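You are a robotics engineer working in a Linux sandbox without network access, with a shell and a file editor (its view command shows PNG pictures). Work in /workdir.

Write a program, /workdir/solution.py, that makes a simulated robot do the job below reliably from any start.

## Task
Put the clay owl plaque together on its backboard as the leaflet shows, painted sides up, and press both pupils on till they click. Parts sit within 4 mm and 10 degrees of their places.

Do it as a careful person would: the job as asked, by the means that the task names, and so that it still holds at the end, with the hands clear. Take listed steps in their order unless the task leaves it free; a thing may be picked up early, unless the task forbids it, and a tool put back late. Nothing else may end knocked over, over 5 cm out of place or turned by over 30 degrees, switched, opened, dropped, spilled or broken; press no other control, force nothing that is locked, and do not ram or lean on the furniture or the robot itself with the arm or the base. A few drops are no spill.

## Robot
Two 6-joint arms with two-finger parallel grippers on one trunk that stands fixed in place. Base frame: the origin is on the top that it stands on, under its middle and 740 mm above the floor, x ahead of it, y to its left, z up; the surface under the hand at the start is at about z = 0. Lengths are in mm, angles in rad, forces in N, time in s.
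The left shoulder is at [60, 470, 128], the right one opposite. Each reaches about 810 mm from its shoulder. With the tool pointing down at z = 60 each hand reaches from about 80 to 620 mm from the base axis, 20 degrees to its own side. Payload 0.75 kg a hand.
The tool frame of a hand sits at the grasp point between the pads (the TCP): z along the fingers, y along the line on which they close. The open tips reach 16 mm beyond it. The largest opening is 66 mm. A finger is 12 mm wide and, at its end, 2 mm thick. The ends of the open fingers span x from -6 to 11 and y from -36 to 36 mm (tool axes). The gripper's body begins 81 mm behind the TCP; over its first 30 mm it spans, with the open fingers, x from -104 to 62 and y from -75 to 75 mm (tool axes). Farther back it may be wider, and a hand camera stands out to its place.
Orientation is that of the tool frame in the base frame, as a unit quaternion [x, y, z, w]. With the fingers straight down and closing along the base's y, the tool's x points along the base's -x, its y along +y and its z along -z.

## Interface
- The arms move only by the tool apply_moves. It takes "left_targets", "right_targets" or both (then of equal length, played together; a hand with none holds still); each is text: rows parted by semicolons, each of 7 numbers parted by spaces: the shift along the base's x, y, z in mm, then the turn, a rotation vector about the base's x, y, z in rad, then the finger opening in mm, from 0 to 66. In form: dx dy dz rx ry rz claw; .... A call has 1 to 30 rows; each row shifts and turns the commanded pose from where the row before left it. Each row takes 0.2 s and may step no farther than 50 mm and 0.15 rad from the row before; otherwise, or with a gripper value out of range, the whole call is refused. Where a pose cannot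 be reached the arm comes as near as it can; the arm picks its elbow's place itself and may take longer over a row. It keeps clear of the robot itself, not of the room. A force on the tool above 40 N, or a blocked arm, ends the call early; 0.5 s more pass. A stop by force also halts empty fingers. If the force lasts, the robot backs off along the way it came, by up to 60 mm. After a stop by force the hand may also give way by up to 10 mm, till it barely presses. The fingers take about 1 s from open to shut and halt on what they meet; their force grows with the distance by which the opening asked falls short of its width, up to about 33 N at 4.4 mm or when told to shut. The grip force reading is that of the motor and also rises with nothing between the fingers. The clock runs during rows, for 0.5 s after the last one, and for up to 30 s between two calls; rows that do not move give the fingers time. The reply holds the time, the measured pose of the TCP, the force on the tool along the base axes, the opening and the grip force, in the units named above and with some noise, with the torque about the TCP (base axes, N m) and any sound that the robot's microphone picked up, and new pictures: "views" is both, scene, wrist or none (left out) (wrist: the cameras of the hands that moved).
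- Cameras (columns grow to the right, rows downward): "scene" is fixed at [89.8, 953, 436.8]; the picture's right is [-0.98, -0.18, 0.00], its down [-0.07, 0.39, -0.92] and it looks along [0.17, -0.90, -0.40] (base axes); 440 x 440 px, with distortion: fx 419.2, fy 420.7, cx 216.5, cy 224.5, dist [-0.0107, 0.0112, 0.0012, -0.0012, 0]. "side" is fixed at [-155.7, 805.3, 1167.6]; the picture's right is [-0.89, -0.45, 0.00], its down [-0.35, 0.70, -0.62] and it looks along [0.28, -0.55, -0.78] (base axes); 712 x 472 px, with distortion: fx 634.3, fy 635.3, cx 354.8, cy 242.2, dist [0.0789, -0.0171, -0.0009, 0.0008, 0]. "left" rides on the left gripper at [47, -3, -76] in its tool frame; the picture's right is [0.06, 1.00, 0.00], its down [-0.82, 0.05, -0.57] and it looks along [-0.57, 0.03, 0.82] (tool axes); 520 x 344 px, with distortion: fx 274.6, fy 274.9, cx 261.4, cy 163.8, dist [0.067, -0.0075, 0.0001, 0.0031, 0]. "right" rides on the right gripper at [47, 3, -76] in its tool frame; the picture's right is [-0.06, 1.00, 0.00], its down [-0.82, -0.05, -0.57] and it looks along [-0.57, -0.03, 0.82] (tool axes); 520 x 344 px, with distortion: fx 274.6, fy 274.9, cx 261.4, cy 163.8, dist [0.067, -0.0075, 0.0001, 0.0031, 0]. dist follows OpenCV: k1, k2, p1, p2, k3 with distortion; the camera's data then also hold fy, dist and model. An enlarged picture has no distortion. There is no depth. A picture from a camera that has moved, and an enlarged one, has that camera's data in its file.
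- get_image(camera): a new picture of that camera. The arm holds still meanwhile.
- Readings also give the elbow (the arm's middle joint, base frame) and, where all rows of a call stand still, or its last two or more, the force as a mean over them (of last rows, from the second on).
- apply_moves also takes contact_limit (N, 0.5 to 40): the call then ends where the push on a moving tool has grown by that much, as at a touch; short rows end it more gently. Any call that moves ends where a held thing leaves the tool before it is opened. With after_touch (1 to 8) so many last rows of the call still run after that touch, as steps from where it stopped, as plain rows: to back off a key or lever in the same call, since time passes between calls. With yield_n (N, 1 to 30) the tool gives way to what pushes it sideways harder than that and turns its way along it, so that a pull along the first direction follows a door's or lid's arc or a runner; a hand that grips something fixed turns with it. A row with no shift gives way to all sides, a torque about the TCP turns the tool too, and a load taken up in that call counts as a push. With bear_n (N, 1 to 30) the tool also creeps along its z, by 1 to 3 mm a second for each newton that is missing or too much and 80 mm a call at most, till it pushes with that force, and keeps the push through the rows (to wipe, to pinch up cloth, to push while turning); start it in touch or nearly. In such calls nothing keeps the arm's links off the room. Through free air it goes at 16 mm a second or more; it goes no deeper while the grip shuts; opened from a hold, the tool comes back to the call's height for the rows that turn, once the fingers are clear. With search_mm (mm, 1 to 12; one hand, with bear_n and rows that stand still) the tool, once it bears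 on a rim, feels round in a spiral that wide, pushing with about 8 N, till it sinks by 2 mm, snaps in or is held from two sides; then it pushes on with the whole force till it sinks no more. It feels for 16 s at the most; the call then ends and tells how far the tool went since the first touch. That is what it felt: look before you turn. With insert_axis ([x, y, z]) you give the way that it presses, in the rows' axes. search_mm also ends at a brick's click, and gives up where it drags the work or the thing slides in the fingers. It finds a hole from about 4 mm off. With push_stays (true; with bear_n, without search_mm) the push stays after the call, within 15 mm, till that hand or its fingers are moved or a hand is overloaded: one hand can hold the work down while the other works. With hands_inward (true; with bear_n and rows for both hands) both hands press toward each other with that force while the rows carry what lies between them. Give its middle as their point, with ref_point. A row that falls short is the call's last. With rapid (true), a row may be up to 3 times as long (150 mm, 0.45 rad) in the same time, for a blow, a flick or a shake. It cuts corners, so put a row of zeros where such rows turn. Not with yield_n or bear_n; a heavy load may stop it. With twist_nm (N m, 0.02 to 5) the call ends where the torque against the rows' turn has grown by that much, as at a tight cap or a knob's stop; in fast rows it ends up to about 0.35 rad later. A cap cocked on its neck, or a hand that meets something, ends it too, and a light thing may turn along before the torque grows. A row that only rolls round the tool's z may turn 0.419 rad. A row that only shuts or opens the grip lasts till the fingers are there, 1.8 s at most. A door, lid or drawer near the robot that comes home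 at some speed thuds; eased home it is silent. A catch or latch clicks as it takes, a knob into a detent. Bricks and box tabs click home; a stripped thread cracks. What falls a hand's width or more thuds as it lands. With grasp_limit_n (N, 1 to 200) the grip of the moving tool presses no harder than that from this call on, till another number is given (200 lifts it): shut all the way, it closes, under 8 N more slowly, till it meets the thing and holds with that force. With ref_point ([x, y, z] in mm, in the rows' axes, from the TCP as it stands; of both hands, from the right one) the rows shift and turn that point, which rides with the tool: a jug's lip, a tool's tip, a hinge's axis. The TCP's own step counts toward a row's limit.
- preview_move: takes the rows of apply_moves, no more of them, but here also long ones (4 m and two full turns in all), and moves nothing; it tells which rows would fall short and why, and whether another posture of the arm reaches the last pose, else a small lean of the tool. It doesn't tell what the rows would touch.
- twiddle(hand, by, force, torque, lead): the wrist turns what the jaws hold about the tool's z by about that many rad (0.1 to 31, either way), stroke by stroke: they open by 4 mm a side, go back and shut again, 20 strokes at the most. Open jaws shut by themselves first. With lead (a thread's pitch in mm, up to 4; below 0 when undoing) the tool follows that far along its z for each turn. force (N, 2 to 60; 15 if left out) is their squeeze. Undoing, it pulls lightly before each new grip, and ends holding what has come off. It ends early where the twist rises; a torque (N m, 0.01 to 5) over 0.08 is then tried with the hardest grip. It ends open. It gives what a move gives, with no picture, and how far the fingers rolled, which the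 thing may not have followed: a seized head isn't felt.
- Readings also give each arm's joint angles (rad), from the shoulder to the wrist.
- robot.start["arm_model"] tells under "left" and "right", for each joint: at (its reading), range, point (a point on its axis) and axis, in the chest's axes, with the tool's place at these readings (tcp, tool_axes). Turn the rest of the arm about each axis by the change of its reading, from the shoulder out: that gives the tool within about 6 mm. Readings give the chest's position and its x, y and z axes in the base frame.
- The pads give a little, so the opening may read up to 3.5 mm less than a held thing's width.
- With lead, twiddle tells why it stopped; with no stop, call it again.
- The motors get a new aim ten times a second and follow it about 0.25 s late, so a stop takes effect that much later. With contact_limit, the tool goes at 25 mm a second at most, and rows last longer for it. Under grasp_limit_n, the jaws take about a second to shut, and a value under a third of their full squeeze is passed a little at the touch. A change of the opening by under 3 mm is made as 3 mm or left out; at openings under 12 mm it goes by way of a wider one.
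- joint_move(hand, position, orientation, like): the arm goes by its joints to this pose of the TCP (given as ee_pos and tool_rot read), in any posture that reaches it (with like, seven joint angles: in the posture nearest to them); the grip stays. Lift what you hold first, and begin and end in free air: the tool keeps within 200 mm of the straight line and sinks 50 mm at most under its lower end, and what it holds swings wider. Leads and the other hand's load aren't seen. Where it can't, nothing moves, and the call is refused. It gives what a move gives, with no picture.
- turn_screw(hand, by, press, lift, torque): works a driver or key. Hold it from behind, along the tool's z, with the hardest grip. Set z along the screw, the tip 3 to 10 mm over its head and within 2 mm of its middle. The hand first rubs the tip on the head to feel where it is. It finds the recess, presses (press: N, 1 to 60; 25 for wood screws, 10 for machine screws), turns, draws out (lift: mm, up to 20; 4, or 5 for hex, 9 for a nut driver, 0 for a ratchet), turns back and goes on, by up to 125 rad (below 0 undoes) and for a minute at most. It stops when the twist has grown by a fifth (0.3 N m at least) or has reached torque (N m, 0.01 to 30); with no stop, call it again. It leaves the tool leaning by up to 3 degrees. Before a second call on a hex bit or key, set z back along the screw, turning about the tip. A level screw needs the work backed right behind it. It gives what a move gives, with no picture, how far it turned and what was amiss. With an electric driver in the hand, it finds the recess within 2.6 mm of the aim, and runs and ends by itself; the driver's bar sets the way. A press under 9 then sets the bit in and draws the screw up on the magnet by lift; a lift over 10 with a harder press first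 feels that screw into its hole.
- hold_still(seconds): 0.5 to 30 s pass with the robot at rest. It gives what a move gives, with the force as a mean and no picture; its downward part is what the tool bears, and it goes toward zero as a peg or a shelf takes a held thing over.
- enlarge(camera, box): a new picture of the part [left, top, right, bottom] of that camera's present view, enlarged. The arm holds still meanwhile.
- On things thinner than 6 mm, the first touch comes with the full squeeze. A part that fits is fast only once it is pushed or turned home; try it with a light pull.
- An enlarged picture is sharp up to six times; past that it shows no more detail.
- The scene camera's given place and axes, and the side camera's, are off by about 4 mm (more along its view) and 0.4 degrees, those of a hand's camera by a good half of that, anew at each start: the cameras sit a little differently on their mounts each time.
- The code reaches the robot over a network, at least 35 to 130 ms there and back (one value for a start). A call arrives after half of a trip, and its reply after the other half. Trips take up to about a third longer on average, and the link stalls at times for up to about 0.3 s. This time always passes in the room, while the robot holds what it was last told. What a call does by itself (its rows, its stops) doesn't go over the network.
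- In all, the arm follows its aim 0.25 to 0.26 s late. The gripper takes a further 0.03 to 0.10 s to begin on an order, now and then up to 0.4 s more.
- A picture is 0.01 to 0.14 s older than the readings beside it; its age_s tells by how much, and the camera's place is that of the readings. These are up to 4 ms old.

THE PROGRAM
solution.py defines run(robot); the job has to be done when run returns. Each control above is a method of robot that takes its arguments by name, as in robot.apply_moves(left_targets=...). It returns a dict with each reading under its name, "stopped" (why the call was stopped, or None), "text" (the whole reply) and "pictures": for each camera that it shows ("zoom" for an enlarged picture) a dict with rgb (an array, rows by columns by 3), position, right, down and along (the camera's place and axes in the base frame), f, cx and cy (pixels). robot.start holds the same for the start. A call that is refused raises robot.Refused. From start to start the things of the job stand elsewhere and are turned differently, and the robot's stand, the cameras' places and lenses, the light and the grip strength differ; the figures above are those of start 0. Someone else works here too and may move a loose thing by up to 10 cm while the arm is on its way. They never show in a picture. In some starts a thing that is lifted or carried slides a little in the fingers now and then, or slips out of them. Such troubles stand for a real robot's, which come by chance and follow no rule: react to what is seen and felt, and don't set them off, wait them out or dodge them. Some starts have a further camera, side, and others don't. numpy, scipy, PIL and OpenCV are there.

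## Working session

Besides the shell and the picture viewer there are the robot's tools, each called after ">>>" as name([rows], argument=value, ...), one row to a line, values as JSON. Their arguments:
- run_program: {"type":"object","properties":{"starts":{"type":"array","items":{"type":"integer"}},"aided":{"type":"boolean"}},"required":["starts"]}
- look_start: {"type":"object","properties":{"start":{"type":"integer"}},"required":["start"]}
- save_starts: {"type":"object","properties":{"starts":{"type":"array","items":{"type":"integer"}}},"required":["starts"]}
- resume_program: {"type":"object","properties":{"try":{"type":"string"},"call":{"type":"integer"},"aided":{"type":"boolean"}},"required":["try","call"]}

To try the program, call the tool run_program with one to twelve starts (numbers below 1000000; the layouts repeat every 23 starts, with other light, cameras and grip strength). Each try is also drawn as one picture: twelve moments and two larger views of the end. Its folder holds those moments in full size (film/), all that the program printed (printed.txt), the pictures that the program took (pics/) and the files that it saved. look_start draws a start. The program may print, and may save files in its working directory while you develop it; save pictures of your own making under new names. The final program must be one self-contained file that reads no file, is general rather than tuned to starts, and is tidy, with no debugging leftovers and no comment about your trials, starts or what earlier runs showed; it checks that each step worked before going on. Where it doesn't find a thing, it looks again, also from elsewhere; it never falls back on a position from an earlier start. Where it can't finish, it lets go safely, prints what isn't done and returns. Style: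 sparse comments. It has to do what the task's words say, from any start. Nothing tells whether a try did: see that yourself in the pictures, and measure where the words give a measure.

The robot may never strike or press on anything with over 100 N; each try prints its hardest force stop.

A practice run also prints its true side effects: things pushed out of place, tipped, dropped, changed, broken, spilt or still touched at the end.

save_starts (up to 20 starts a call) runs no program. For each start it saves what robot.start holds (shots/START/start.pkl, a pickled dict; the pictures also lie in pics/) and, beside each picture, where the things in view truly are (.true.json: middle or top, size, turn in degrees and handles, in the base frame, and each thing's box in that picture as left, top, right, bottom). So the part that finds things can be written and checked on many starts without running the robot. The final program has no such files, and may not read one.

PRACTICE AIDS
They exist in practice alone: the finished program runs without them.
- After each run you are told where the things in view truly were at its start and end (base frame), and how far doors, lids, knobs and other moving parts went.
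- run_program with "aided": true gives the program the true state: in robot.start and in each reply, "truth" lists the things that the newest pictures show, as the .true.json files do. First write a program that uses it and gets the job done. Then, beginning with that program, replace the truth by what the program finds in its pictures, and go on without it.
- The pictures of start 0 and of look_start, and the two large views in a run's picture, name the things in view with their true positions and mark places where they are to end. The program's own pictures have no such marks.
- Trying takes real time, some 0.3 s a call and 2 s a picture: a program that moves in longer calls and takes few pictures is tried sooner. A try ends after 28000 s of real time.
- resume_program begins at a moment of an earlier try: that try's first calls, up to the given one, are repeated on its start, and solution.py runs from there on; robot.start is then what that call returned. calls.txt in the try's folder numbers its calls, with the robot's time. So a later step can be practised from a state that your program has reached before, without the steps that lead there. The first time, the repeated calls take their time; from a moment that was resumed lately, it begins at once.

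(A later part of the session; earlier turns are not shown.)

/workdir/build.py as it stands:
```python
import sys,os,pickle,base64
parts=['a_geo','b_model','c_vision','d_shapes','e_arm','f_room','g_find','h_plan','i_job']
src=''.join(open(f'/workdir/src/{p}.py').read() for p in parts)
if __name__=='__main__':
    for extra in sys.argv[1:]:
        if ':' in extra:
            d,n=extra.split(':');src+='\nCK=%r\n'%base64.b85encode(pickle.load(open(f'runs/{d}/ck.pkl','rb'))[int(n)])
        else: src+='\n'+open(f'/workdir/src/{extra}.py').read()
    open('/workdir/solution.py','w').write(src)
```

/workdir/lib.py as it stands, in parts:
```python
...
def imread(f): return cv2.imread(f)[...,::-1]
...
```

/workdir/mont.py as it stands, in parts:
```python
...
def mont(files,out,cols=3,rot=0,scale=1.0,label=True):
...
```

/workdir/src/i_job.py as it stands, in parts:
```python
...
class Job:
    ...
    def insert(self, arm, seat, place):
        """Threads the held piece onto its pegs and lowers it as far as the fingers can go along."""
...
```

>>> run_program(starts=[12,13,14,15,16,17])

```text
start 12: the program ran to its end; ended at 1179 s after 683 calls; force stops 0; side effects: none; picture: runs/034_start12/film.png
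truly, at the start (base frame, mm): plaque backboard middle [335.0, -60.0, 26.0], turned -90.0 degrees; long breast piece middle [262.0, 149.0, 5.0], turned -102.0 degrees; medium breast piece middle [394.0, 89.0, 5.0], turned -95.0 degrees; short breast piece middle [380.0, -263.0, 5.0], turned -92.0 degrees; long left wing middle [238.0, 404.0, 5.0], turned -85.0 degrees; medium left wing middle [168.0, 293.0, 5.0], turned -73.0 degrees; short left wing middle [498.0, 102.0, 5.0], turned -83.0 degrees; long right wing middle [559.0, -413.0, 5.0], turned -15.0 degrees; medium right wing middle [476.0, -443.0, 5.0], turned -4.0 degrees; short right wing middle [298.0, -230.0, 5.0], turned -80.0 degrees; owl head middle [470.0, 219.0, 5.0], turned 101.0 degrees; owl face middle [477.0, -235.0, 10.0], turned -77.0 degrees; owl beak middle [174.0, -340.0, 7.0], turned 118.0 degrees; eye ring middle [216.0, -467.0, 5.0], turned -79.0 degrees; eye ring middle [121.0, -116.0, 5.0], turned -16.0 degrees; clay branch middle [376.0, 248.0, 10.0], turned -90.0 degrees
truly, at the end (base frame, mm): plaque backboard middle [335.0, -60.0, 26.0], turned -90.0 degrees; long breast piece middle [315.0, -62.0, 19.0], turned -88.0 degrees; medium breast piece middle [334.0, -60.0, 29.0], turned -90.0 degrees; short breast piece middle [353.0, -61.0, 39.0], turned -91.0 degrees; long left wing middle [325.0, -6.0, 19.0], turned -94.0 degrees; medium left wing middle [340.0, -8.0, 29.0], turned -93.0 degrees; short left wing middle [353.0, -8.0, 39.0], turned -90.0 degrees; long right wing middle [325.0, -114.0, 19.0], turned -87.0 degrees; medium right wing middle [340.0, -113.0, 29.0], turned -89.0 degrees; short right wing middle [354.0, -113.0, 39.0], turned -90.0 degrees; owl head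 middle [419.0, -60.0, 19.0], turned -90.0 degrees; owl face middle [410.0, -61.0, 34.0], turned -90.0 degrees; owl beak middle [394.0, -61.0, 41.0], turned -90.0 degrees; eye ring middle [413.0, -37.0, 39.0], turned 122.0 degrees; eye ring middle [414.0, -84.0, 39.0], turned -73.0 degrees; clay branch middle [241.0, -61.0, 24.0], turned -90.0 degrees
The owl is put together and both pupils have clicked.

start 13: the program ran to its end; ended at 1150 s after 689 calls; force stops 0; side effects: none; picture: runs/034_start13/film.png
truly, at the start (base frame, mm): plaque backboard middle [342.0, 38.0, 26.0], turned -89.0 degrees; long breast piece middle [269.0, 190.0, 5.0], turned -87.0 degrees; medium breast piece middle [478.0, 265.0, 5.0], turned -64.0 degrees; short breast piece middle [471.0, -124.0, 5.0], turned -171.0 degrees; long left wing middle [192.0, 302.0, 5.0], turned -36.0 degrees; medium left wing middle [300.0, 283.0, 5.0], turned -41.0 degrees; short left wing middle [132.0, 110.0, 5.0], turned 14.0 degrees; long right wing middle [269.0, -105.0, 5.0], turned -98.0 degrees; medium right wing middle [85.0, -213.0, 5.0], turned 135.0 degrees; short right wing middle [247.0, -175.0, 5.0], turned -84.0 degrees; owl head middle [513.0, 411.0, 5.0], turned 114.0 degrees; owl face middle [520.0, -240.0, 10.0], turned -66.0 degrees; owl beak middle [545.0, -393.0, 7.0], turned -30.0 degrees; eye ring middle [232.0, -372.0, 5.0], turned 173.0 degrees; eye ring middle [425.0, -276.0, 5.0], turned -175.0 degrees; clay branch middle [261.0, 543.0, 10.0], turned -16.0 degrees
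truly, at the end (base frame, mm): plaque backboard middle [342.0, 41.0, 26.0], turned -88.0 degrees; long breast piece middle [322.0, 40.0, 19.0], turned -88.0 degrees; medium breast piece middle [341.0, 41.0, 29.0], turned -90.0 degrees; short breast piece middle [360.0, 41.0, 39.0], turned -88.0 degrees; long left wing middle [331.0, 95.0, 19.0], turned -92.0 degrees; medium left wing middle [345.0, 94.0, 29.0], turned -90.0 degrees; short left wing middle [359.0, 94.0, 39.0], turned -87.0 degrees; long right wing middle [333.0, -12.0, 19.0], turned -87.0 degrees; medium right wing middle [348.0, -11.0, 29.0], turned -87.0 degrees; short right wing middle [362.0, -10.0, 39.0], turned -87.0 degrees; owl head middle [427.0, 43.0, 19.0], turned -88.0 degrees; owl face middle [417.0, 44.0, 34.0], turned -88.0 degrees; owl beak middle [401.0, 43.0, 41.0], turned -88.0 degrees; eye ring middle [419.0, 67.0, 39.0], turned 67.0 degrees; eye ring middle [421.0, 20.0, 39.0], turned 80.0 degrees; clay branch middle [248.0, 39.0, 24.0], turned -88.0 degrees
The owl is put together and both pupils have clicked.

start 14: the program ran to its end; ended at 1284 s after 733 calls; force stops 0; side effects: none; picture: runs/034_start14/film.png
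truly, at the start (base frame, mm): plaque backboard middle [335.0, -10.0, 26.0], turned -90.0 degrees; long breast piece middle [287.0, 140.0, 5.0], turned -83.0 degrees; medium breast piece middle [454.0, 147.0, 5.0], turned 103.0 degrees; short breast piece middle [302.0, -177.0, 5.0], turned -86.0 degrees; long left wing middle [76.0, 237.0, 5.0], turned 4.0 degrees; medium left wing middle [85.0, 4.0, 5.0], turned 5.0 degrees; short left wing middle [484.0, 348.0, 5.0], turned -174.0 degrees; long right wing middle [266.0, -274.0, 5.0], turned -85.0 degrees; medium right wing middle [267.0, -365.0, 5.0], turned -175.0 degrees; short right wing middle [437.0, -339.0, 5.0], turned 107.0 degrees; owl head middle [536.0, 255.0, 5.0], turned -13.0 degrees; owl face middle [507.0, -220.0, 10.0], turned -102.0 degrees; owl beak middle [367.0, -426.0, 7.0], turned 54.0 degrees; eye ring middle [158.0, -349.0, 5.0], turned 40.0 degrees; eye ring middle [60.0, -176.0, 5.0], turned -83.0 degrees; clay branch middle [379.0, 312.0, 10.0], turned -62.0 degrees
truly, at the end (base frame, mm): plaque backboard middle [335.0, -10.0, 26.0], turned -90.0 degrees; long breast piece middle [315.0, -12.0, 19.0], turned -88.0 degrees; medium breast piece middle [334.0, -10.0, 29.0], turned -90.0 degrees; short breast piece middle [353.0, -10.0, 39.0], turned -90.0 degrees; long left wing middle [325.0, 44.0, 19.0], turned -93.0 degrees; medium left wing middle [340.0, 43.0, 29.0], turned -93.0 degrees; short left wing middle [354.0, 43.0, 39.0], turned -91.0 degrees; long right wing middle [326.0, -64.0, 19.0], turned -86.0 degrees; medium right wing middle [340.0, -63.0, 29.0], turned -86.0 degrees; short right wing middle [354.0, -62.0, 39.0], turned -88.0 degrees; owl head middle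 [420.0, -10.0, 19.0], turned -89.0 degrees; owl face middle [411.0, -10.0, 34.0], turned -91.0 degrees; owl beak middle [396.0, -10.0, 41.0], turned -90.0 degrees; eye ring middle [413.0, 14.0, 39.0], turned -140.0 degrees; eye ring middle [414.0, -34.0, 39.0], turned -171.0 degrees; clay branch middle [241.0, -10.0, 24.0], turned -90.0 degrees
The owl is put together and both pupils have clicked.

start 15: the program ran to its end; ended at 1226 s after 737 calls; force stops 0; side effects: none; picture: runs/034_start15/film.png
truly, at the start (base frame, mm): plaque backboard middle [335.0, -10.0, 26.0], turned -90.0 degrees; long breast piece middle [111.0, 138.0, 5.0], turned -123.0 degrees; medium breast piece middle [326.0, 152.0, 5.0], turned 96.0 degrees; short breast piece middle [154.0, -355.0, 5.0], turned 60.0 degrees; long left wing middle [335.0, 419.0, 5.0], turned 1.0 degrees; medium left wing middle [120.0, 303.0, 5.0], turned -81.0 degrees; short left wing middle [252.0, 286.0, 5.0], turned 94.0 degrees; long right wing middle [156.0, -230.0, 5.0], turned -103.0 degrees; medium right wing middle [460.0, -187.0, 5.0], turned 105.0 degrees; short right wing middle [271.0, -238.0, 5.0], turned 91.0 degrees; owl head middle [549.0, 278.0, 5.0], turned 146.0 degrees; owl face middle [339.0, -459.0, 10.0], turned 132.0 degrees; owl beak middle [276.0, -355.0, 7.0], turned 65.0 degrees; eye ring middle [398.0, -263.0, 5.0], turned -146.0 degrees; eye ring middle [117.0, -44.0, 5.0], turned 118.0 degrees; clay branch middle [424.0, 307.0, 10.0], turned -88.0 degrees
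truly, at the end (base frame, mm): plaque backboard middle [335.0, -10.0, 26.0], turned -90.0 degrees; long breast piece middle [316.0, -8.0, 19.0], turned -91.0 degrees; medium breast piece middle [335.0, -9.0, 29.0], turned -93.0 degrees; short breast piece middle [353.0, -10.0, 39.0], turned -90.0 degrees; long left wing middle [326.0, 44.0, 19.0], turned -94.0 degrees; medium left wing middle [340.0, 43.0, 29.0], turned -92.0 degrees; short left wing middle [354.0, 42.0, 39.0], turned -91.0 degrees; long right wing middle [325.0, -64.0, 19.0], turned -86.0 degrees; medium right wing middle [340.0, -62.0, 29.0], turned -89.0 degrees; short right wing middle [354.0, -61.0, 39.0], turned -90.0 degrees; owl head middle [420.0, -10.0, 19.0], turned -90.0 degrees; owl face middle [410.0, -10.0, 34.0], turned -90.0 degrees; owl beak middle [395.0, -10.0, 41.0], turned -90.0 degrees; eye ring middle [414.0, -34.0, 39.0], turned 132.0 degrees; eye ring middle [414.0, 15.0, 39.0], turned -152.0 degrees; clay branch middle [241.0, -10.0, 24.0], turned -90.0 degrees
The owl is put together and both pupils have clicked.

start 16: the program ran to its end; ended at 1356 s after 816 calls; force stops 0; side effects: none; picture: runs/034_start16/film.png
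truly, at the start (base frame, mm): plaque backboard middle [365.0, -62.0, 26.0], turned 89.0 degrees; long breast piece middle [279.0, 106.0, 5.0], turned -99.0 degrees; medium breast piece middle [556.0, 256.0, 5.0], turned 142.0 degrees; short breast piece middle [369.0, -476.0, 5.0], turned -76.0 degrees; long left wing middle [205.0, 265.0, 5.0], turned -107.0 degrees; medium left wing middle [87.0, 132.0, 5.0], turned 44.0 degrees; short left wing middle [193.0, 392.0, 5.0], turned 0.0 degrees; long right wing middle [133.0, 16.0, 5.0], turned -1.0 degrees; medium right wing middle [366.0, -266.0, 5.0], turned -138.0 degrees; short right wing middle [484.0, -416.0, 5.0], turned -94.0 degrees; owl head middle [409.0, 166.0, 5.0], turned -98.0 degrees; owl face middle [235.0, -260.0, 10.0], turned -25.0 degrees; owl beak middle [184.0, -43.0, 7.0], turned -153.0 degrees; eye ring middle [184.0, -156.0, 5.0], turned 42.0 degrees; eye ring middle [530.0, -492.0, 5.0], turned 89.0 degrees; clay branch middle [400.0, 396.0, 10.0], turned 28.0 degrees
truly, at the end (base frame, mm): plaque backboard middle [365.0, -62.0, 26.0], turned 90.0 degrees; long breast piece middle [385.0, -60.0, 19.0], turned 92.0 degrees; medium breast piece middle [366.0, -62.0, 29.0], turned 90.0 degrees; short breast piece middle [347.0, -61.0, 39.0], turned 90.0 degrees; long left wing middle [375.0, -116.0, 19.0], turned 86.0 degrees; medium left wing middle [360.0, -114.0, 29.0], turned 88.0 degrees; short left wing middle [347.0, -113.0, 39.0], turned 89.0 degrees; long right wing middle [375.0, -8.0, 19.0], turned 93.0 degrees; medium right wing middle [361.0, -9.0, 29.0], turned 90.0 degrees; short right wing middle [346.0, -9.0, 39.0], turned 90.0 degrees; owl head middle [280.0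, -61.0, 19.0], turned 89.0 degrees; owl face middle [290.0, -61.0, 34.0], turned 90.0 degrees; owl beak middle [306.0, -61.0, 41.0], turned 90.0 degrees; eye ring middle [287.0, -38.0, 39.0], turned 132.0 degrees; eye ring middle [287.0, -86.0, 39.0], turned 166.0 degrees; clay branch middle [459.0, -62.0, 24.0], turned 90.0 degrees
The owl is put together and both pupils have clicked.

start 17: the program ran to its end; ended at 1240 s after 734 calls; force stops 0; side effects: none; picture: runs/034_start17/film.png
truly, at the start (base frame, mm): plaque backboard middle [348.0, -67.0, 26.0], turned -91.0 degrees; long breast piece middle [249.0, 126.0, 5.0], turned -89.0 degrees; medium breast piece middle [377.0, 103.0, 5.0], turned -94.0 degrees; short breast piece middle [577.0, -421.0, 5.0], turned -86.0 degrees; long left wing middle [248.0, 424.0, 5.0], turned 16.0 degrees; medium left wing middle [215.0, 298.0, 5.0], turned 7.0 degrees; short left wing middle [104.0, 18.0, 5.0], turned 26.0 degrees; long right wing middle [365.0, -447.0, 5.0], turned 22.0 degrees; medium right wing middle [137.0, -187.0, 5.0], turned 142.0 degrees; short right wing middle [136.0, -96.0, 5.0], turned -179.0 degrees; owl head middle [491.0, 242.0, 5.0], turned 79.0 degrees; owl face middle [355.0, -326.0, 10.0], turned 175.0 degrees; owl beak middle [154.0, -380.0, 7.0], turned 82.0 degrees; eye ring middle [230.0, -294.0, 5.0], turned -161.0 degrees; eye ring middle [48.0, -237.0, 5.0], turned -156.0 degrees; clay branch middle [357.0, 311.0, 10.0], turned -107.0 degrees
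truly, at the end (base frame, mm): plaque backboard middle [348.0, -67.0, 26.0], turned -91.0 degrees; long breast piece middle [329.0, -68.0, 19.0], turned -89.0 degrees; medium breast piece middle [347.0, -66.0, 29.0], turned -92.0 degrees; short breast piece middle [367.0, -67.0, 39.0], turned -91.0 degrees; long left wing middle [339.0, -13.0, 19.0], turned -94.0 degrees; medium left wing middle [354.0, -14.0, 29.0], turned -94.0 degrees; short left wing middle [368.0, -15.0, 39.0], turned -91.0 degrees; long right wing middle [338.0, -121.0, 19.0], turned -87.0 degrees; medium right wing middle [353.0, -120.0, 29.0], turned -88.0 degrees; short right wing middle [366.0, -119.0, 39.0], turned -90.0 degrees; owl head middle [433.0, -68.0, 19.0], turned -90.0 degrees; owl face middle [424.0, -68.0, 34.0], turned -91.0 degrees; owl beak middle [409.0, -68.0, 41.0], turned -88.0 degrees; eye ring middle [427.0, -92.0, 39.0], turned 151.0 degrees; eye ring middle [427.0, -44.0, 39.0], turned -112.0 degrees; clay branch middle [254.0, -65.0, 24.0], turned -91.0 degrees
The owl is put together and both pupils have clicked.
```

```bash
cd /workdir; ls runs/034_start12 runs/034_start12/film | head -40; tail -4 runs/034_start12/calls.txt | cut -c1-200; grep -c . runs/034_start12/calls.txt; grep -i "snap\|click" runs/034_start1*/calls.txt | cut -c1-160 | head -20; cat > endv.py <<'E'
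import sys,glob,cv2,numpy as np
sys.path.insert(0,'/workdir/src');from mont import mont
ims=[]
for d in sys.argv[1:]:
    fs=sorted(glob.glob(d+'/pics/*.png'),key=lambda f:int(f.split('/')[-1].split('_')[0]))[-3:]
    for f in fs:
        im=cv2.imread(f)[...,::-1];im=(255*(im/255)**.75).astype('u1').copy();cv2.putText(im,d.split('/')[-1],(4,14),0,.5,(255,255,0));ims.append(im)
mont(ims,'tmp/a.png',3)
E
python3 endv.py runs/034_start1[2-7]
```

```text
runs/034_start12:
calls.txt
film
film.png
pics
printed.txt
solution.py

runs/034_start12/film:
00_0s.png
01_44s.png
02_89s.png
03_132s.png
04_187s.png
05_268s.png
06_417s.png
07_573s.png
08_747s.png
09_872s.png
10_1021s.png
11_1179s.png
680 1169.4 s apply_moves
681 1173.6 s apply_moves
682 1174.4 s apply_moves
683 1179.0 s apply_moves
683
```

View /workdir/tmp/a.png

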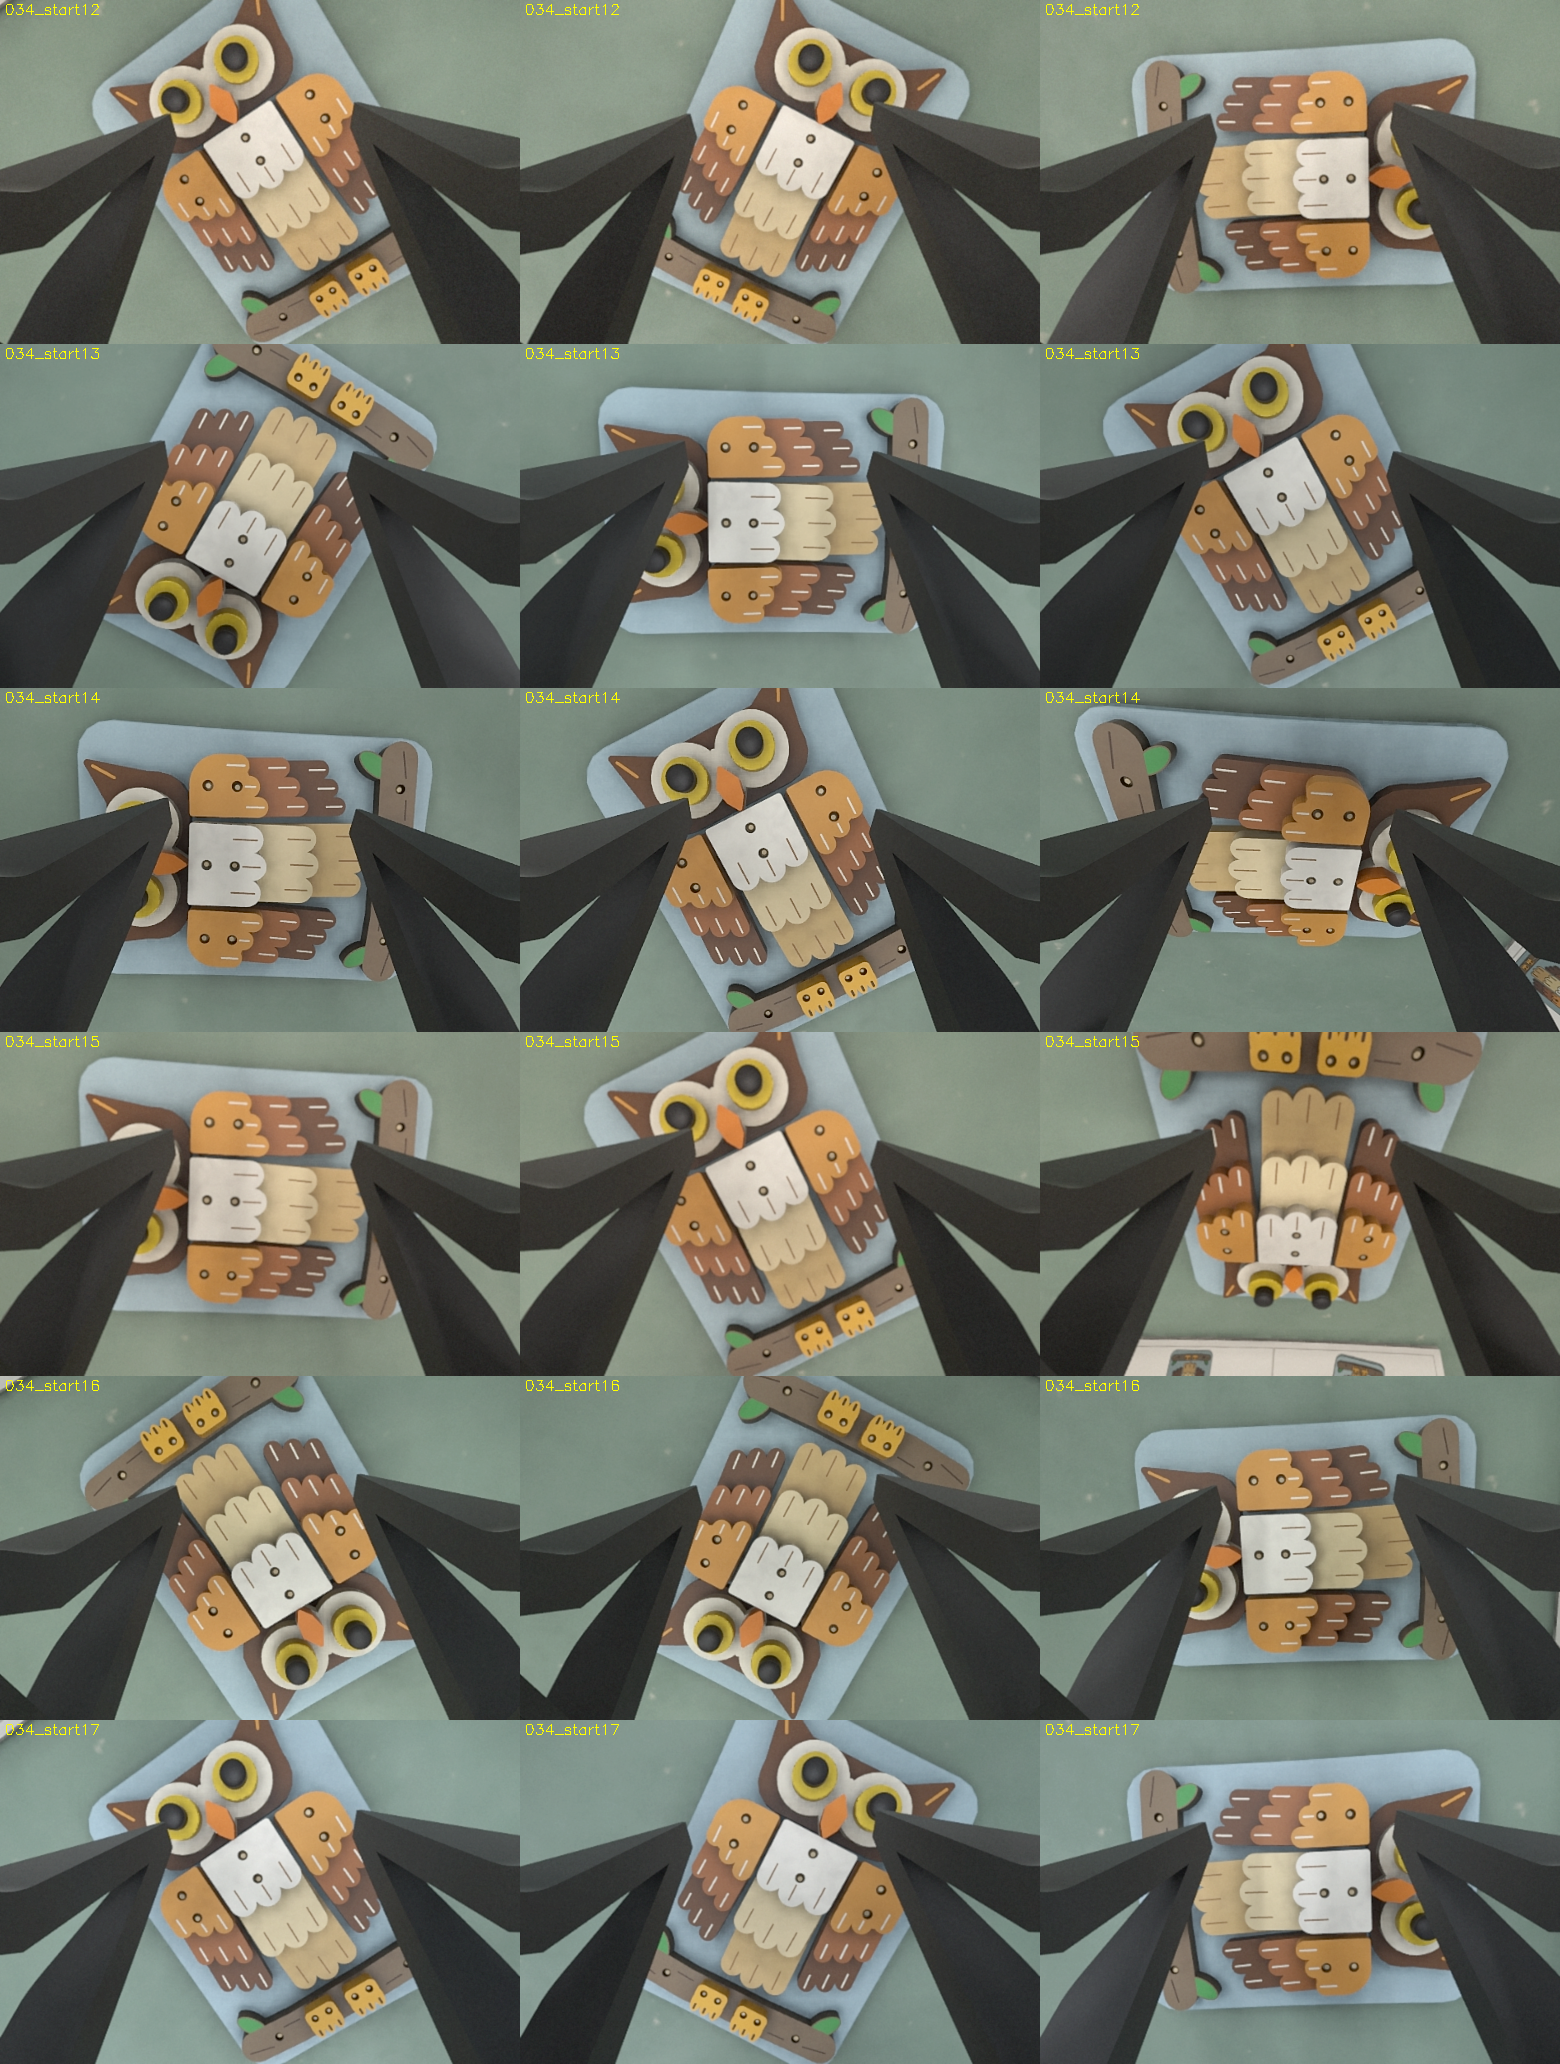

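>>> run_program(starts=[18,19,20,21,22])

```text
start 18: the program ran to its end; ended at 639 s after 275 calls; force stops 0; side effects: none; picture: runs/035_start18/film.png
truly, at the start (base frame, mm): plaque backboard middle [309.0, 44.0, 26.0], turned -84.0 degrees; long breast piece middle [228.0, 197.0, 5.0], turned -90.0 degrees; medium breast piece middle [92.0, 89.0, 5.0], turned 28.0 degrees; short breast piece middle [123.0, -159.0, 5.0], turned -75.0 degrees; long left wing middle [240.0, 517.0, 5.0], turned 58.0 degrees; medium left wing middle [172.0, 364.0, 5.0], turned 152.0 degrees; short left wing middle [365.0, 228.0, 5.0], turned -110.0 degrees; long right wing middle [236.0, -150.0, 5.0], turned -151.0 degrees; medium right wing middle [47.0, -283.0, 5.0], turned -158.0 degrees; short right wing middle [346.0, -448.0, 5.0], turned -24.0 degrees; owl head middle [484.0, 372.0, 5.0], turned 87.0 degrees; owl face middle [362.0, -144.0, 10.0], turned 76.0 degrees; owl beak middle [449.0, -278.0, 7.0], turned 72.0 degrees; eye ring middle [274.0, -305.0, 5.0], turned 107.0 degrees; eye ring middle [148.0, -293.0, 5.0], turned -169.0 degrees; clay branch middle [384.0, 368.0, 10.0], turned -103.0 degrees
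truly, at the end (base frame, mm): plaque backboard middle [309.0, 44.0, 26.0], turned -84.0 degrees; long breast piece middle [290.0, 42.0, 19.0], turned -84.0 degrees; medium breast piece middle [92.0, 89.0, 5.0], turned 28.0 degrees; short breast piece middle [123.0, -159.0, 5.0], turned -75.0 degrees; long left wing middle [293.0, 97.0, 19.0], turned -88.0 degrees; medium left wing middle [172.0, 364.0, 5.0], turned 152.0 degrees; short left wing middle [365.0, 228.0, 5.0], turned -110.0 degrees; long right wing middle [305.0, -11.0, 19.0], turned -80.0 degrees; medium right wing middle [47.0, -283.0, 5.0], turned -158.0 degrees; short right wing middle [346.0, -448.0, 5.0], turned -24.0 degrees; owl head middle [484.0, 372.0, 5.0], turned 87.0 degrees; owl face middle [362.0, -144.0, 10.0], turned 76.0 degrees; owl beak middle [449.0, -278.0, 7.0], turned 72.0 degrees; eye ring middle [274.0, -305.0, 5.0], turned 107.0 degrees; eye ring middle [148.0, -293.0, 5.0], turned -169.0 degrees; clay branch middle [384.0, 368.0, 10.0], turned -103.0 degrees
Stopped at branch: it isn't where it was
Not done: branch, head, medium left wing, medium right wing, medium breast piece, foot, foot, face, short left wing, short right wing, short breast piece, beak, eye ring, eye ring, pupil, pupil

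start 19: the program ran to its end; ended at 1347 s after 781 calls; force stops 2, the hardest at 40 N; side effects: none; picture: runs/035_start19/film.png
truly, at the start (base frame, mm): plaque backboard middle [335.0, 40.0, 26.0], turned -90.0 degrees; long breast piece middle [230.0, 219.0, 5.0], turned -59.0 degrees; medium breast piece middle [462.0, 207.0, 5.0], turned 84.0 degrees; short breast piece middle [338.0, -118.0, 5.0], turned 140.0 degrees; long left wing middle [162.0, 350.0, 5.0], turned 133.0 degrees; medium left wing middle [247.0, 532.0, 5.0], turned -138.0 degrees; short left wing middle [338.0, 219.0, 5.0], turned -173.0 degrees; long right wing middle [227.0, -157.0, 5.0], turned 146.0 degrees; medium right wing middle [560.0, -279.0, 5.0], turned -41.0 degrees; short right wing middle [347.0, -335.0, 5.0], turned -10.0 degrees; owl head middle [491.0, 362.0, 5.0], turned -126.0 degrees; owl face middle [472.0, -109.0, 10.0], turned 177.0 degrees; owl beak middle [365.0, -218.0, 7.0], turned -133.0 degrees; eye ring middle [382.0, -440.0, 5.0], turned 29.0 degrees; eye ring middle [121.0, -120.0, 5.0], turned 47.0 degrees; clay branch middle [355.0, 380.0, 10.0], turned -81.0 degrees
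truly, at the end (base frame, mm): plaque backboard middle [336.0, 41.0, 26.0], turned -90.0 degrees; long breast piece middle [316.0, 40.0, 19.0], turned -89.0 degrees; medium breast piece middle [335.0, 41.0, 29.0], turned -91.0 degrees; short breast piece middle [354.0, 40.0, 39.0], turned -90.0 degrees; long left wing middle [326.0, 94.0, 19.0], turned -93.0 degrees; medium left wing middle [341.0, 93.0, 29.0], turned -91.0 degrees; short left wing middle [355.0, 92.0, 39.0], turned -87.0 degrees; long right wing middle [326.0, -13.0, 19.0], turned -86.0 degrees; medium right wing middle [341.0, -12.0, 29.0], turned -89.0 degrees; short right wing middle [355.0, -11.0, 39.0], turned -90.0 degrees; owl head middle [421.0, 41.0, 19.0], turned -90.0 degrees; owl face middle [411.0, 40.0, 34.0], turned -89.0 degrees; owl beak middle [396.0, 40.0, 41.0], turned -89.0 degrees; eye ring middle [414.0, 64.0, 39.0], turned -166.0 degrees; eye ring middle [414.0, 17.0, 39.0], turned 62.0 degrees; clay branch middle [242.0, 40.0, 24.0], turned -90.0 degrees
The owl is put together and both pupils have clicked.

start 20: the program ran to its end; ended at 1150 s after 679 calls; force stops 0; side effects: none; picture: runs/035_start20/film.png
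truly, at the start (base frame, mm): plaque backboard middle [311.0, 36.0, 26.0], turned -89.0 degrees; long breast piece middle [297.0, 193.0, 5.0], turned -79.0 degrees; medium breast piece middle [459.0, 235.0, 5.0], turned -84.0 degrees; short breast piece middle [418.0, -142.0, 5.0], turned 94.0 degrees; long left wing middle [271.0, 522.0, 5.0], turned 69.0 degrees; medium left wing middle [278.0, 321.0, 5.0], turned 140.0 degrees; short left wing middle [45.0, 91.0, 5.0], turned 164.0 degrees; long right wing middle [304.0, -131.0, 5.0], turned -87.0 degrees; medium right wing middle [573.0, -417.0, 5.0], turned 81.0 degrees; short right wing middle [299.0, -292.0, 5.0], turned -161.0 degrees; owl head middle [511.0, 390.0, 5.0], turned 135.0 degrees; owl face middle [551.0, -276.0, 10.0], turned 9.0 degrees; owl beak middle [474.0, -175.0, 7.0], turned 158.0 degrees; eye ring middle [159.0, -106.0, 5.0], turned 11.0 degrees; eye ring middle [409.0, -262.0, 5.0], turned 15.0 degrees; clay branch middle [365.0, 352.0, 10.0], turned -94.0 degrees
truly, at the end (base frame, mm): plaque backboard middle [311.0, 38.0, 26.0], turned -88.0 degrees; long breast piece middle [291.0, 38.0, 19.0], turned -89.0 degrees; medium breast piece middle [310.0, 37.0, 29.0], turned -86.0 degrees; short breast piece middle [329.0, 38.0, 39.0], turned -89.0 degrees; long left wing middle [300.0, 91.0, 19.0], turned -92.0 degrees; medium left wing middle [315.0, 91.0, 29.0], turned -90.0 degrees; short left wing middle [328.0, 90.0, 39.0], turned -90.0 degrees; long right wing middle [303.0, -16.0, 19.0], turned -86.0 degrees; medium right wing middle [318.0, -15.0, 29.0], turned -87.0 degrees; short right wing middle [332.0, -14.0, 39.0], turned -88.0 degrees; owl head middle [396.0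, 40.0, 19.0], turned -89.0 degrees; owl face middle [386.0, 39.0, 34.0], turned -88.0 degrees; owl beak middle [371.0, 38.0, 41.0], turned -89.0 degrees; eye ring middle [390.0, 15.0, 39.0], turned 33.0 degrees; eye ring middle [389.0, 63.0, 39.0], turned -132.0 degrees; clay branch middle [217.0, 35.0, 24.0], turned -88.0 degrees
The owl is put together and both pupils have clicked.

start 21: the program ran to its end; ended at 1314 s after 767 calls; force stops 0; side effects: none; picture: runs/035_start21/film.png
truly, at the start (base frame, mm): plaque backboard middle [333.0, 50.0, 26.0], turned -88.0 degrees; long breast piece middle [255.0, 202.0, 5.0], turned -87.0 degrees; medium breast piece middle [446.0, 198.0, 5.0], turned -87.0 degrees; short breast piece middle [258.0, -397.0, 5.0], turned 127.0 degrees; long left wing middle [265.0, 485.0, 5.0], turned 107.0 degrees; medium left wing middle [203.0, 396.0, 5.0], turned 57.0 degrees; short left wing middle [285.0, 294.0, 5.0], turned 3.0 degrees; long right wing middle [285.0, -167.0, 5.0], turned -81.0 degrees; medium right wing middle [401.0, -134.0, 5.0], turned -45.0 degrees; short right wing middle [607.0, -284.0, 5.0], turned -142.0 degrees; owl head middle [553.0, 341.0, 5.0], turned 24.0 degrees; owl face middle [406.0, -303.0, 10.0], turned -5.0 degrees; owl beak middle [326.0, -110.0, 7.0], turned -97.0 degrees; eye ring middle [184.0, -200.0, 5.0], turned 71.0 degrees; eye ring middle [249.0, -286.0, 5.0], turned -4.0 degrees; clay branch middle [372.0, 349.0, 10.0], turned -94.0 degrees
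truly, at the end (base frame, mm): plaque backboard middle [334.0, 50.0, 26.0], turned -88.0 degrees; long breast piece middle [314.0, 51.0, 19.0], turned -90.0 degrees; medium breast piece middle [333.0, 50.0, 29.0], turned -88.0 degrees; short breast piece middle [352.0, 50.0, 39.0], turned -88.0 degrees; long left wing middle [322.0, 104.0, 19.0], turned -91.0 degrees; medium left wing middle [337.0, 103.0, 29.0], turned -91.0 degrees; short left wing middle [351.0, 102.0, 39.0], turned -87.0 degrees; long right wing middle [326.0, -4.0, 19.0], turned -84.0 degrees; medium right wing middle [341.0, -3.0, 29.0], turned -85.0 degrees; short right wing middle [355.0, -1.0, 39.0], turned -88.0 degrees; owl head middle [418.0, 54.0, 19.0], turned -88.0 degrees; owl face middle [409.0, 53.0, 34.0], turned -87.0 degrees; owl beak middle [394.0, 53.0, 41.0], turned -88.0 degrees; eye ring middle [414.0, 29.0, 39.0], turned -26.0 degrees; eye ring middle [411.0, 78.0, 39.0], turned -106.0 degrees; clay branch middle [240.0, 47.0, 24.0], turned -88.0 degrees
The owl is put together and both pupils have clicked.

start 22: the program ran to its end; ended at 1334 s after 758 calls; force stops 0; side effects: none; picture: runs/035_start22/film.png
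truly, at the start (base frame, mm): plaque backboard middle [335.0, 40.0, 26.0], turned -90.0 degrees; long breast piece middle [371.0, 199.0, 5.0], turned 97.0 degrees; medium breast piece middle [494.0, 225.0, 5.0], turned -173.0 degrees; short breast piece middle [316.0, -435.0, 5.0], turned -11.0 degrees; long left wing middle [303.0, 547.0, 5.0], turned 31.0 degrees; medium left wing middle [267.0, 360.0, 5.0], turned 100.0 degrees; short left wing middle [151.0, 305.0, 5.0], turned -111.0 degrees; long right wing middle [128.0, -49.0, 5.0], turned -77.0 degrees; medium right wing middle [166.0, -353.0, 5.0], turned 7.0 degrees; short right wing middle [506.0, -360.0, 5.0], turned 47.0 degrees; owl head middle [523.0, 373.0, 5.0], turned -127.0 degrees; owl face middle [370.0, -171.0, 10.0], turned -89.0 degrees; owl beak middle [61.0, -208.0, 7.0], turned 97.0 degrees; eye ring middle [323.0, -262.0, 5.0], turned 28.0 degrees; eye ring middle [503.0, -108.0, 5.0], turned -91.0 degrees; clay branch middle [349.0, 344.0, 10.0], turned -89.0 degrees
truly, at the end (base frame, mm): plaque backboard middle [335.0, 39.0, 26.0], turned -90.0 degrees; long breast piece middle [315.0, 38.0, 19.0], turned -88.0 degrees; medium breast piece middle [335.0, 40.0, 29.0], turned -90.0 degrees; short breast piece middle [353.0, 39.0, 39.0], turned -90.0 degrees; long left wing middle [326.0, 93.0, 19.0], turned -94.0 degrees; medium left wing middle [341.0, 92.0, 29.0], turned -90.0 degrees; short left wing middle [354.0, 92.0, 39.0], turned -90.0 degrees; long right wing middle [326.0, -14.0, 19.0], turned -87.0 degrees; medium right wing middle [341.0, -13.0, 29.0], turned -90.0 degrees; short right wing middle [354.0, -12.0, 39.0], turned -90.0 degrees; owl head middle [420.0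, 40.0, 19.0], turned -90.0 degrees; owl face middle [411.0, 39.0, 34.0], turned -90.0 degrees; owl beak middle [395.0, 39.0, 41.0], turned -90.0 degrees; eye ring middle [414.0, 63.0, 39.0], turned -45.0 degrees; eye ring middle [414.0, 15.0, 39.0], turned -18.0 degrees; clay branch middle [241.0, 39.0, 24.0], turned -90.0 degrees
The owl is put together and both pupils have clicked.
```

```bash
cd /workdir; ls runs/035_start18/pics/*.png | wc -l; python3 - <<'E'
import sys,glob,cv2,numpy as np
sys.path.insert(0,'/workdir/src');from mont import mont
fs=sorted(glob.glob('runs/035_start18/pics/*.png'),key=lambda f:int(f.split('/')[-1].split('_')[0]))
ims=[]
for f in fs[-52:-36]:
    im=cv2.imread(f)[...,::-1];im=(255*(im/255)**.75).astype('u1').copy();im=cv2.resize(im,None,fx=.8,fy=.8,interpolation=cv2.INTER_AREA);cv2.putText(im,f.split('/')[-1],(4,14),0,.5,(255,255,0));ims.append(im)
mont(ims,'tmp/a.png',4)
E
```

```text
77
```

View /workdir/tmp/a.png

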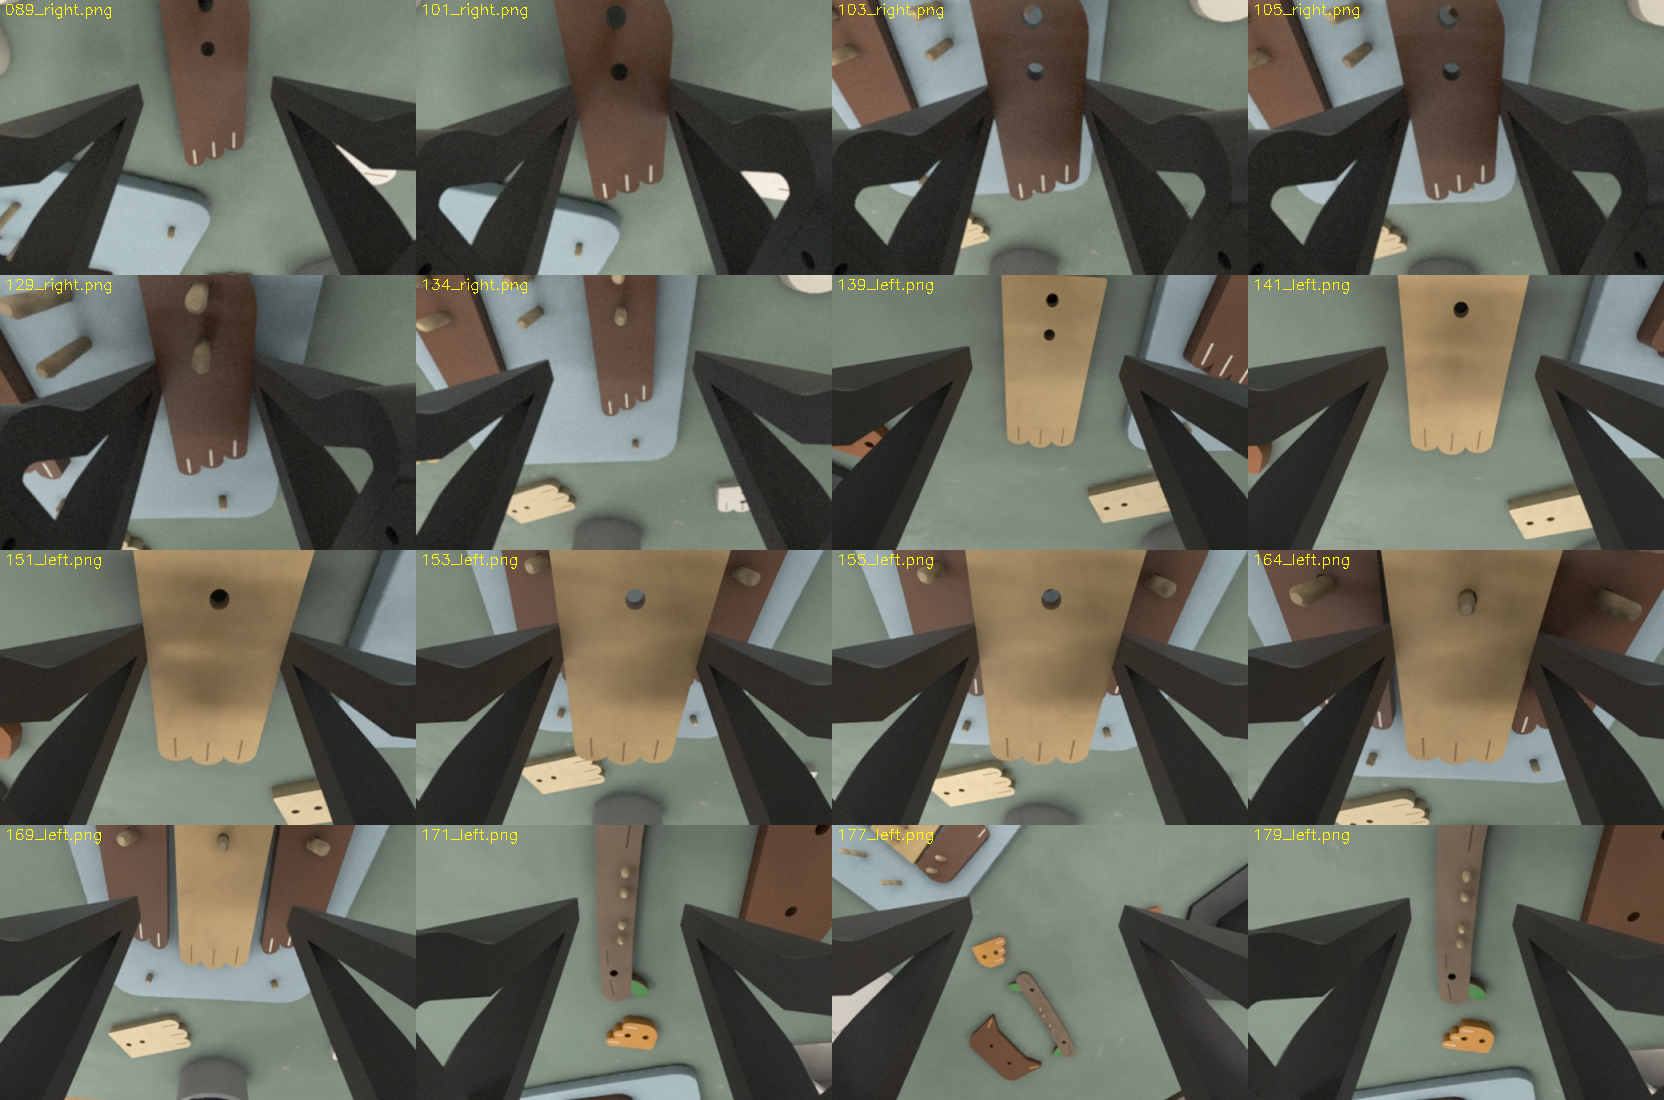

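```bash
cd /workdir && python3 build.py dev && echo built
```

```text
built
```

>>> run_program(starts=[18])

```text
start 18: the program ran to its end; ended at 660 s after 282 calls; force stops 0; side effects: none; picture: runs/036_start18/film.png
truly, at the start (base frame, mm): plaque backboard middle [309.0, 44.0, 26.0], turned -84.0 degrees; long breast piece middle [228.0, 197.0, 5.0], turned -90.0 degrees; medium breast piece middle [92.0, 89.0, 5.0], turned 28.0 degrees; short breast piece middle [123.0, -159.0, 5.0], turned -75.0 degrees; long left wing middle [240.0, 517.0, 5.0], turned 58.0 degrees; medium left wing middle [172.0, 364.0, 5.0], turned 152.0 degrees; short left wing middle [365.0, 228.0, 5.0], turned -110.0 degrees; long right wing middle [236.0, -150.0, 5.0], turned -151.0 degrees; medium right wing middle [47.0, -283.0, 5.0], turned -158.0 degrees; short right wing middle [346.0, -448.0, 5.0], turned -24.0 degrees; owl head middle [484.0, 372.0, 5.0], turned 87.0 degrees; owl face middle [362.0, -144.0, 10.0], turned 76.0 degrees; owl beak middle [449.0, -278.0, 7.0], turned 72.0 degrees; eye ring middle [274.0, -305.0, 5.0], turned 107.0 degrees; eye ring middle [148.0, -293.0, 5.0], turned -169.0 degrees; clay branch middle [384.0, 368.0, 10.0], turned -103.0 degrees
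truly, at the end (base frame, mm): plaque backboard middle [308.0, 45.0, 26.0], turned -84.0 degrees; long breast piece middle [289.0, 44.0, 19.0], turned -84.0 degrees; medium breast piece middle [92.0, 89.0, 5.0], turned 28.0 degrees; short breast piece middle [123.0, -159.0, 5.0], turned -75.0 degrees; long left wing middle [293.0, 98.0, 19.0], turned -88.0 degrees; medium left wing middle [172.0, 364.0, 5.0], turned 152.0 degrees; short left wing middle [365.0, 228.0, 5.0], turned -110.0 degrees; long right wing middle [304.0, -9.0, 19.0], turned -80.0 degrees; medium right wing middle [47.0, -283.0, 5.0], turned -158.0 degrees; short right wing middle [346.0, -448.0, 5.0], turned -24.0 degrees; owl head middle [484.0, 372.0, 5.0], turned 87.0 degrees; owl face middle [362.0, -144.0, 10.0], turned 76.0 degrees; owl beak middle [449.0, -278.0, 7.0], turned 72.0 degrees; eye ring middle [274.0, -305.0, 5.0], turned 107.0 degrees; eye ring middle [148.0, -293.0, 5.0], turned -169.0 degrees; clay branch middle [384.0, 368.0, 10.0], turned -103.0 degrees
Stopped at branch: it isn't where it was
Not done: branch, head, medium left wing, medium right wing, medium breast piece, foot, foot, face, short left wing, short right wing, short breast piece, beak, eye ring, eye ring, pupil, pupil
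```

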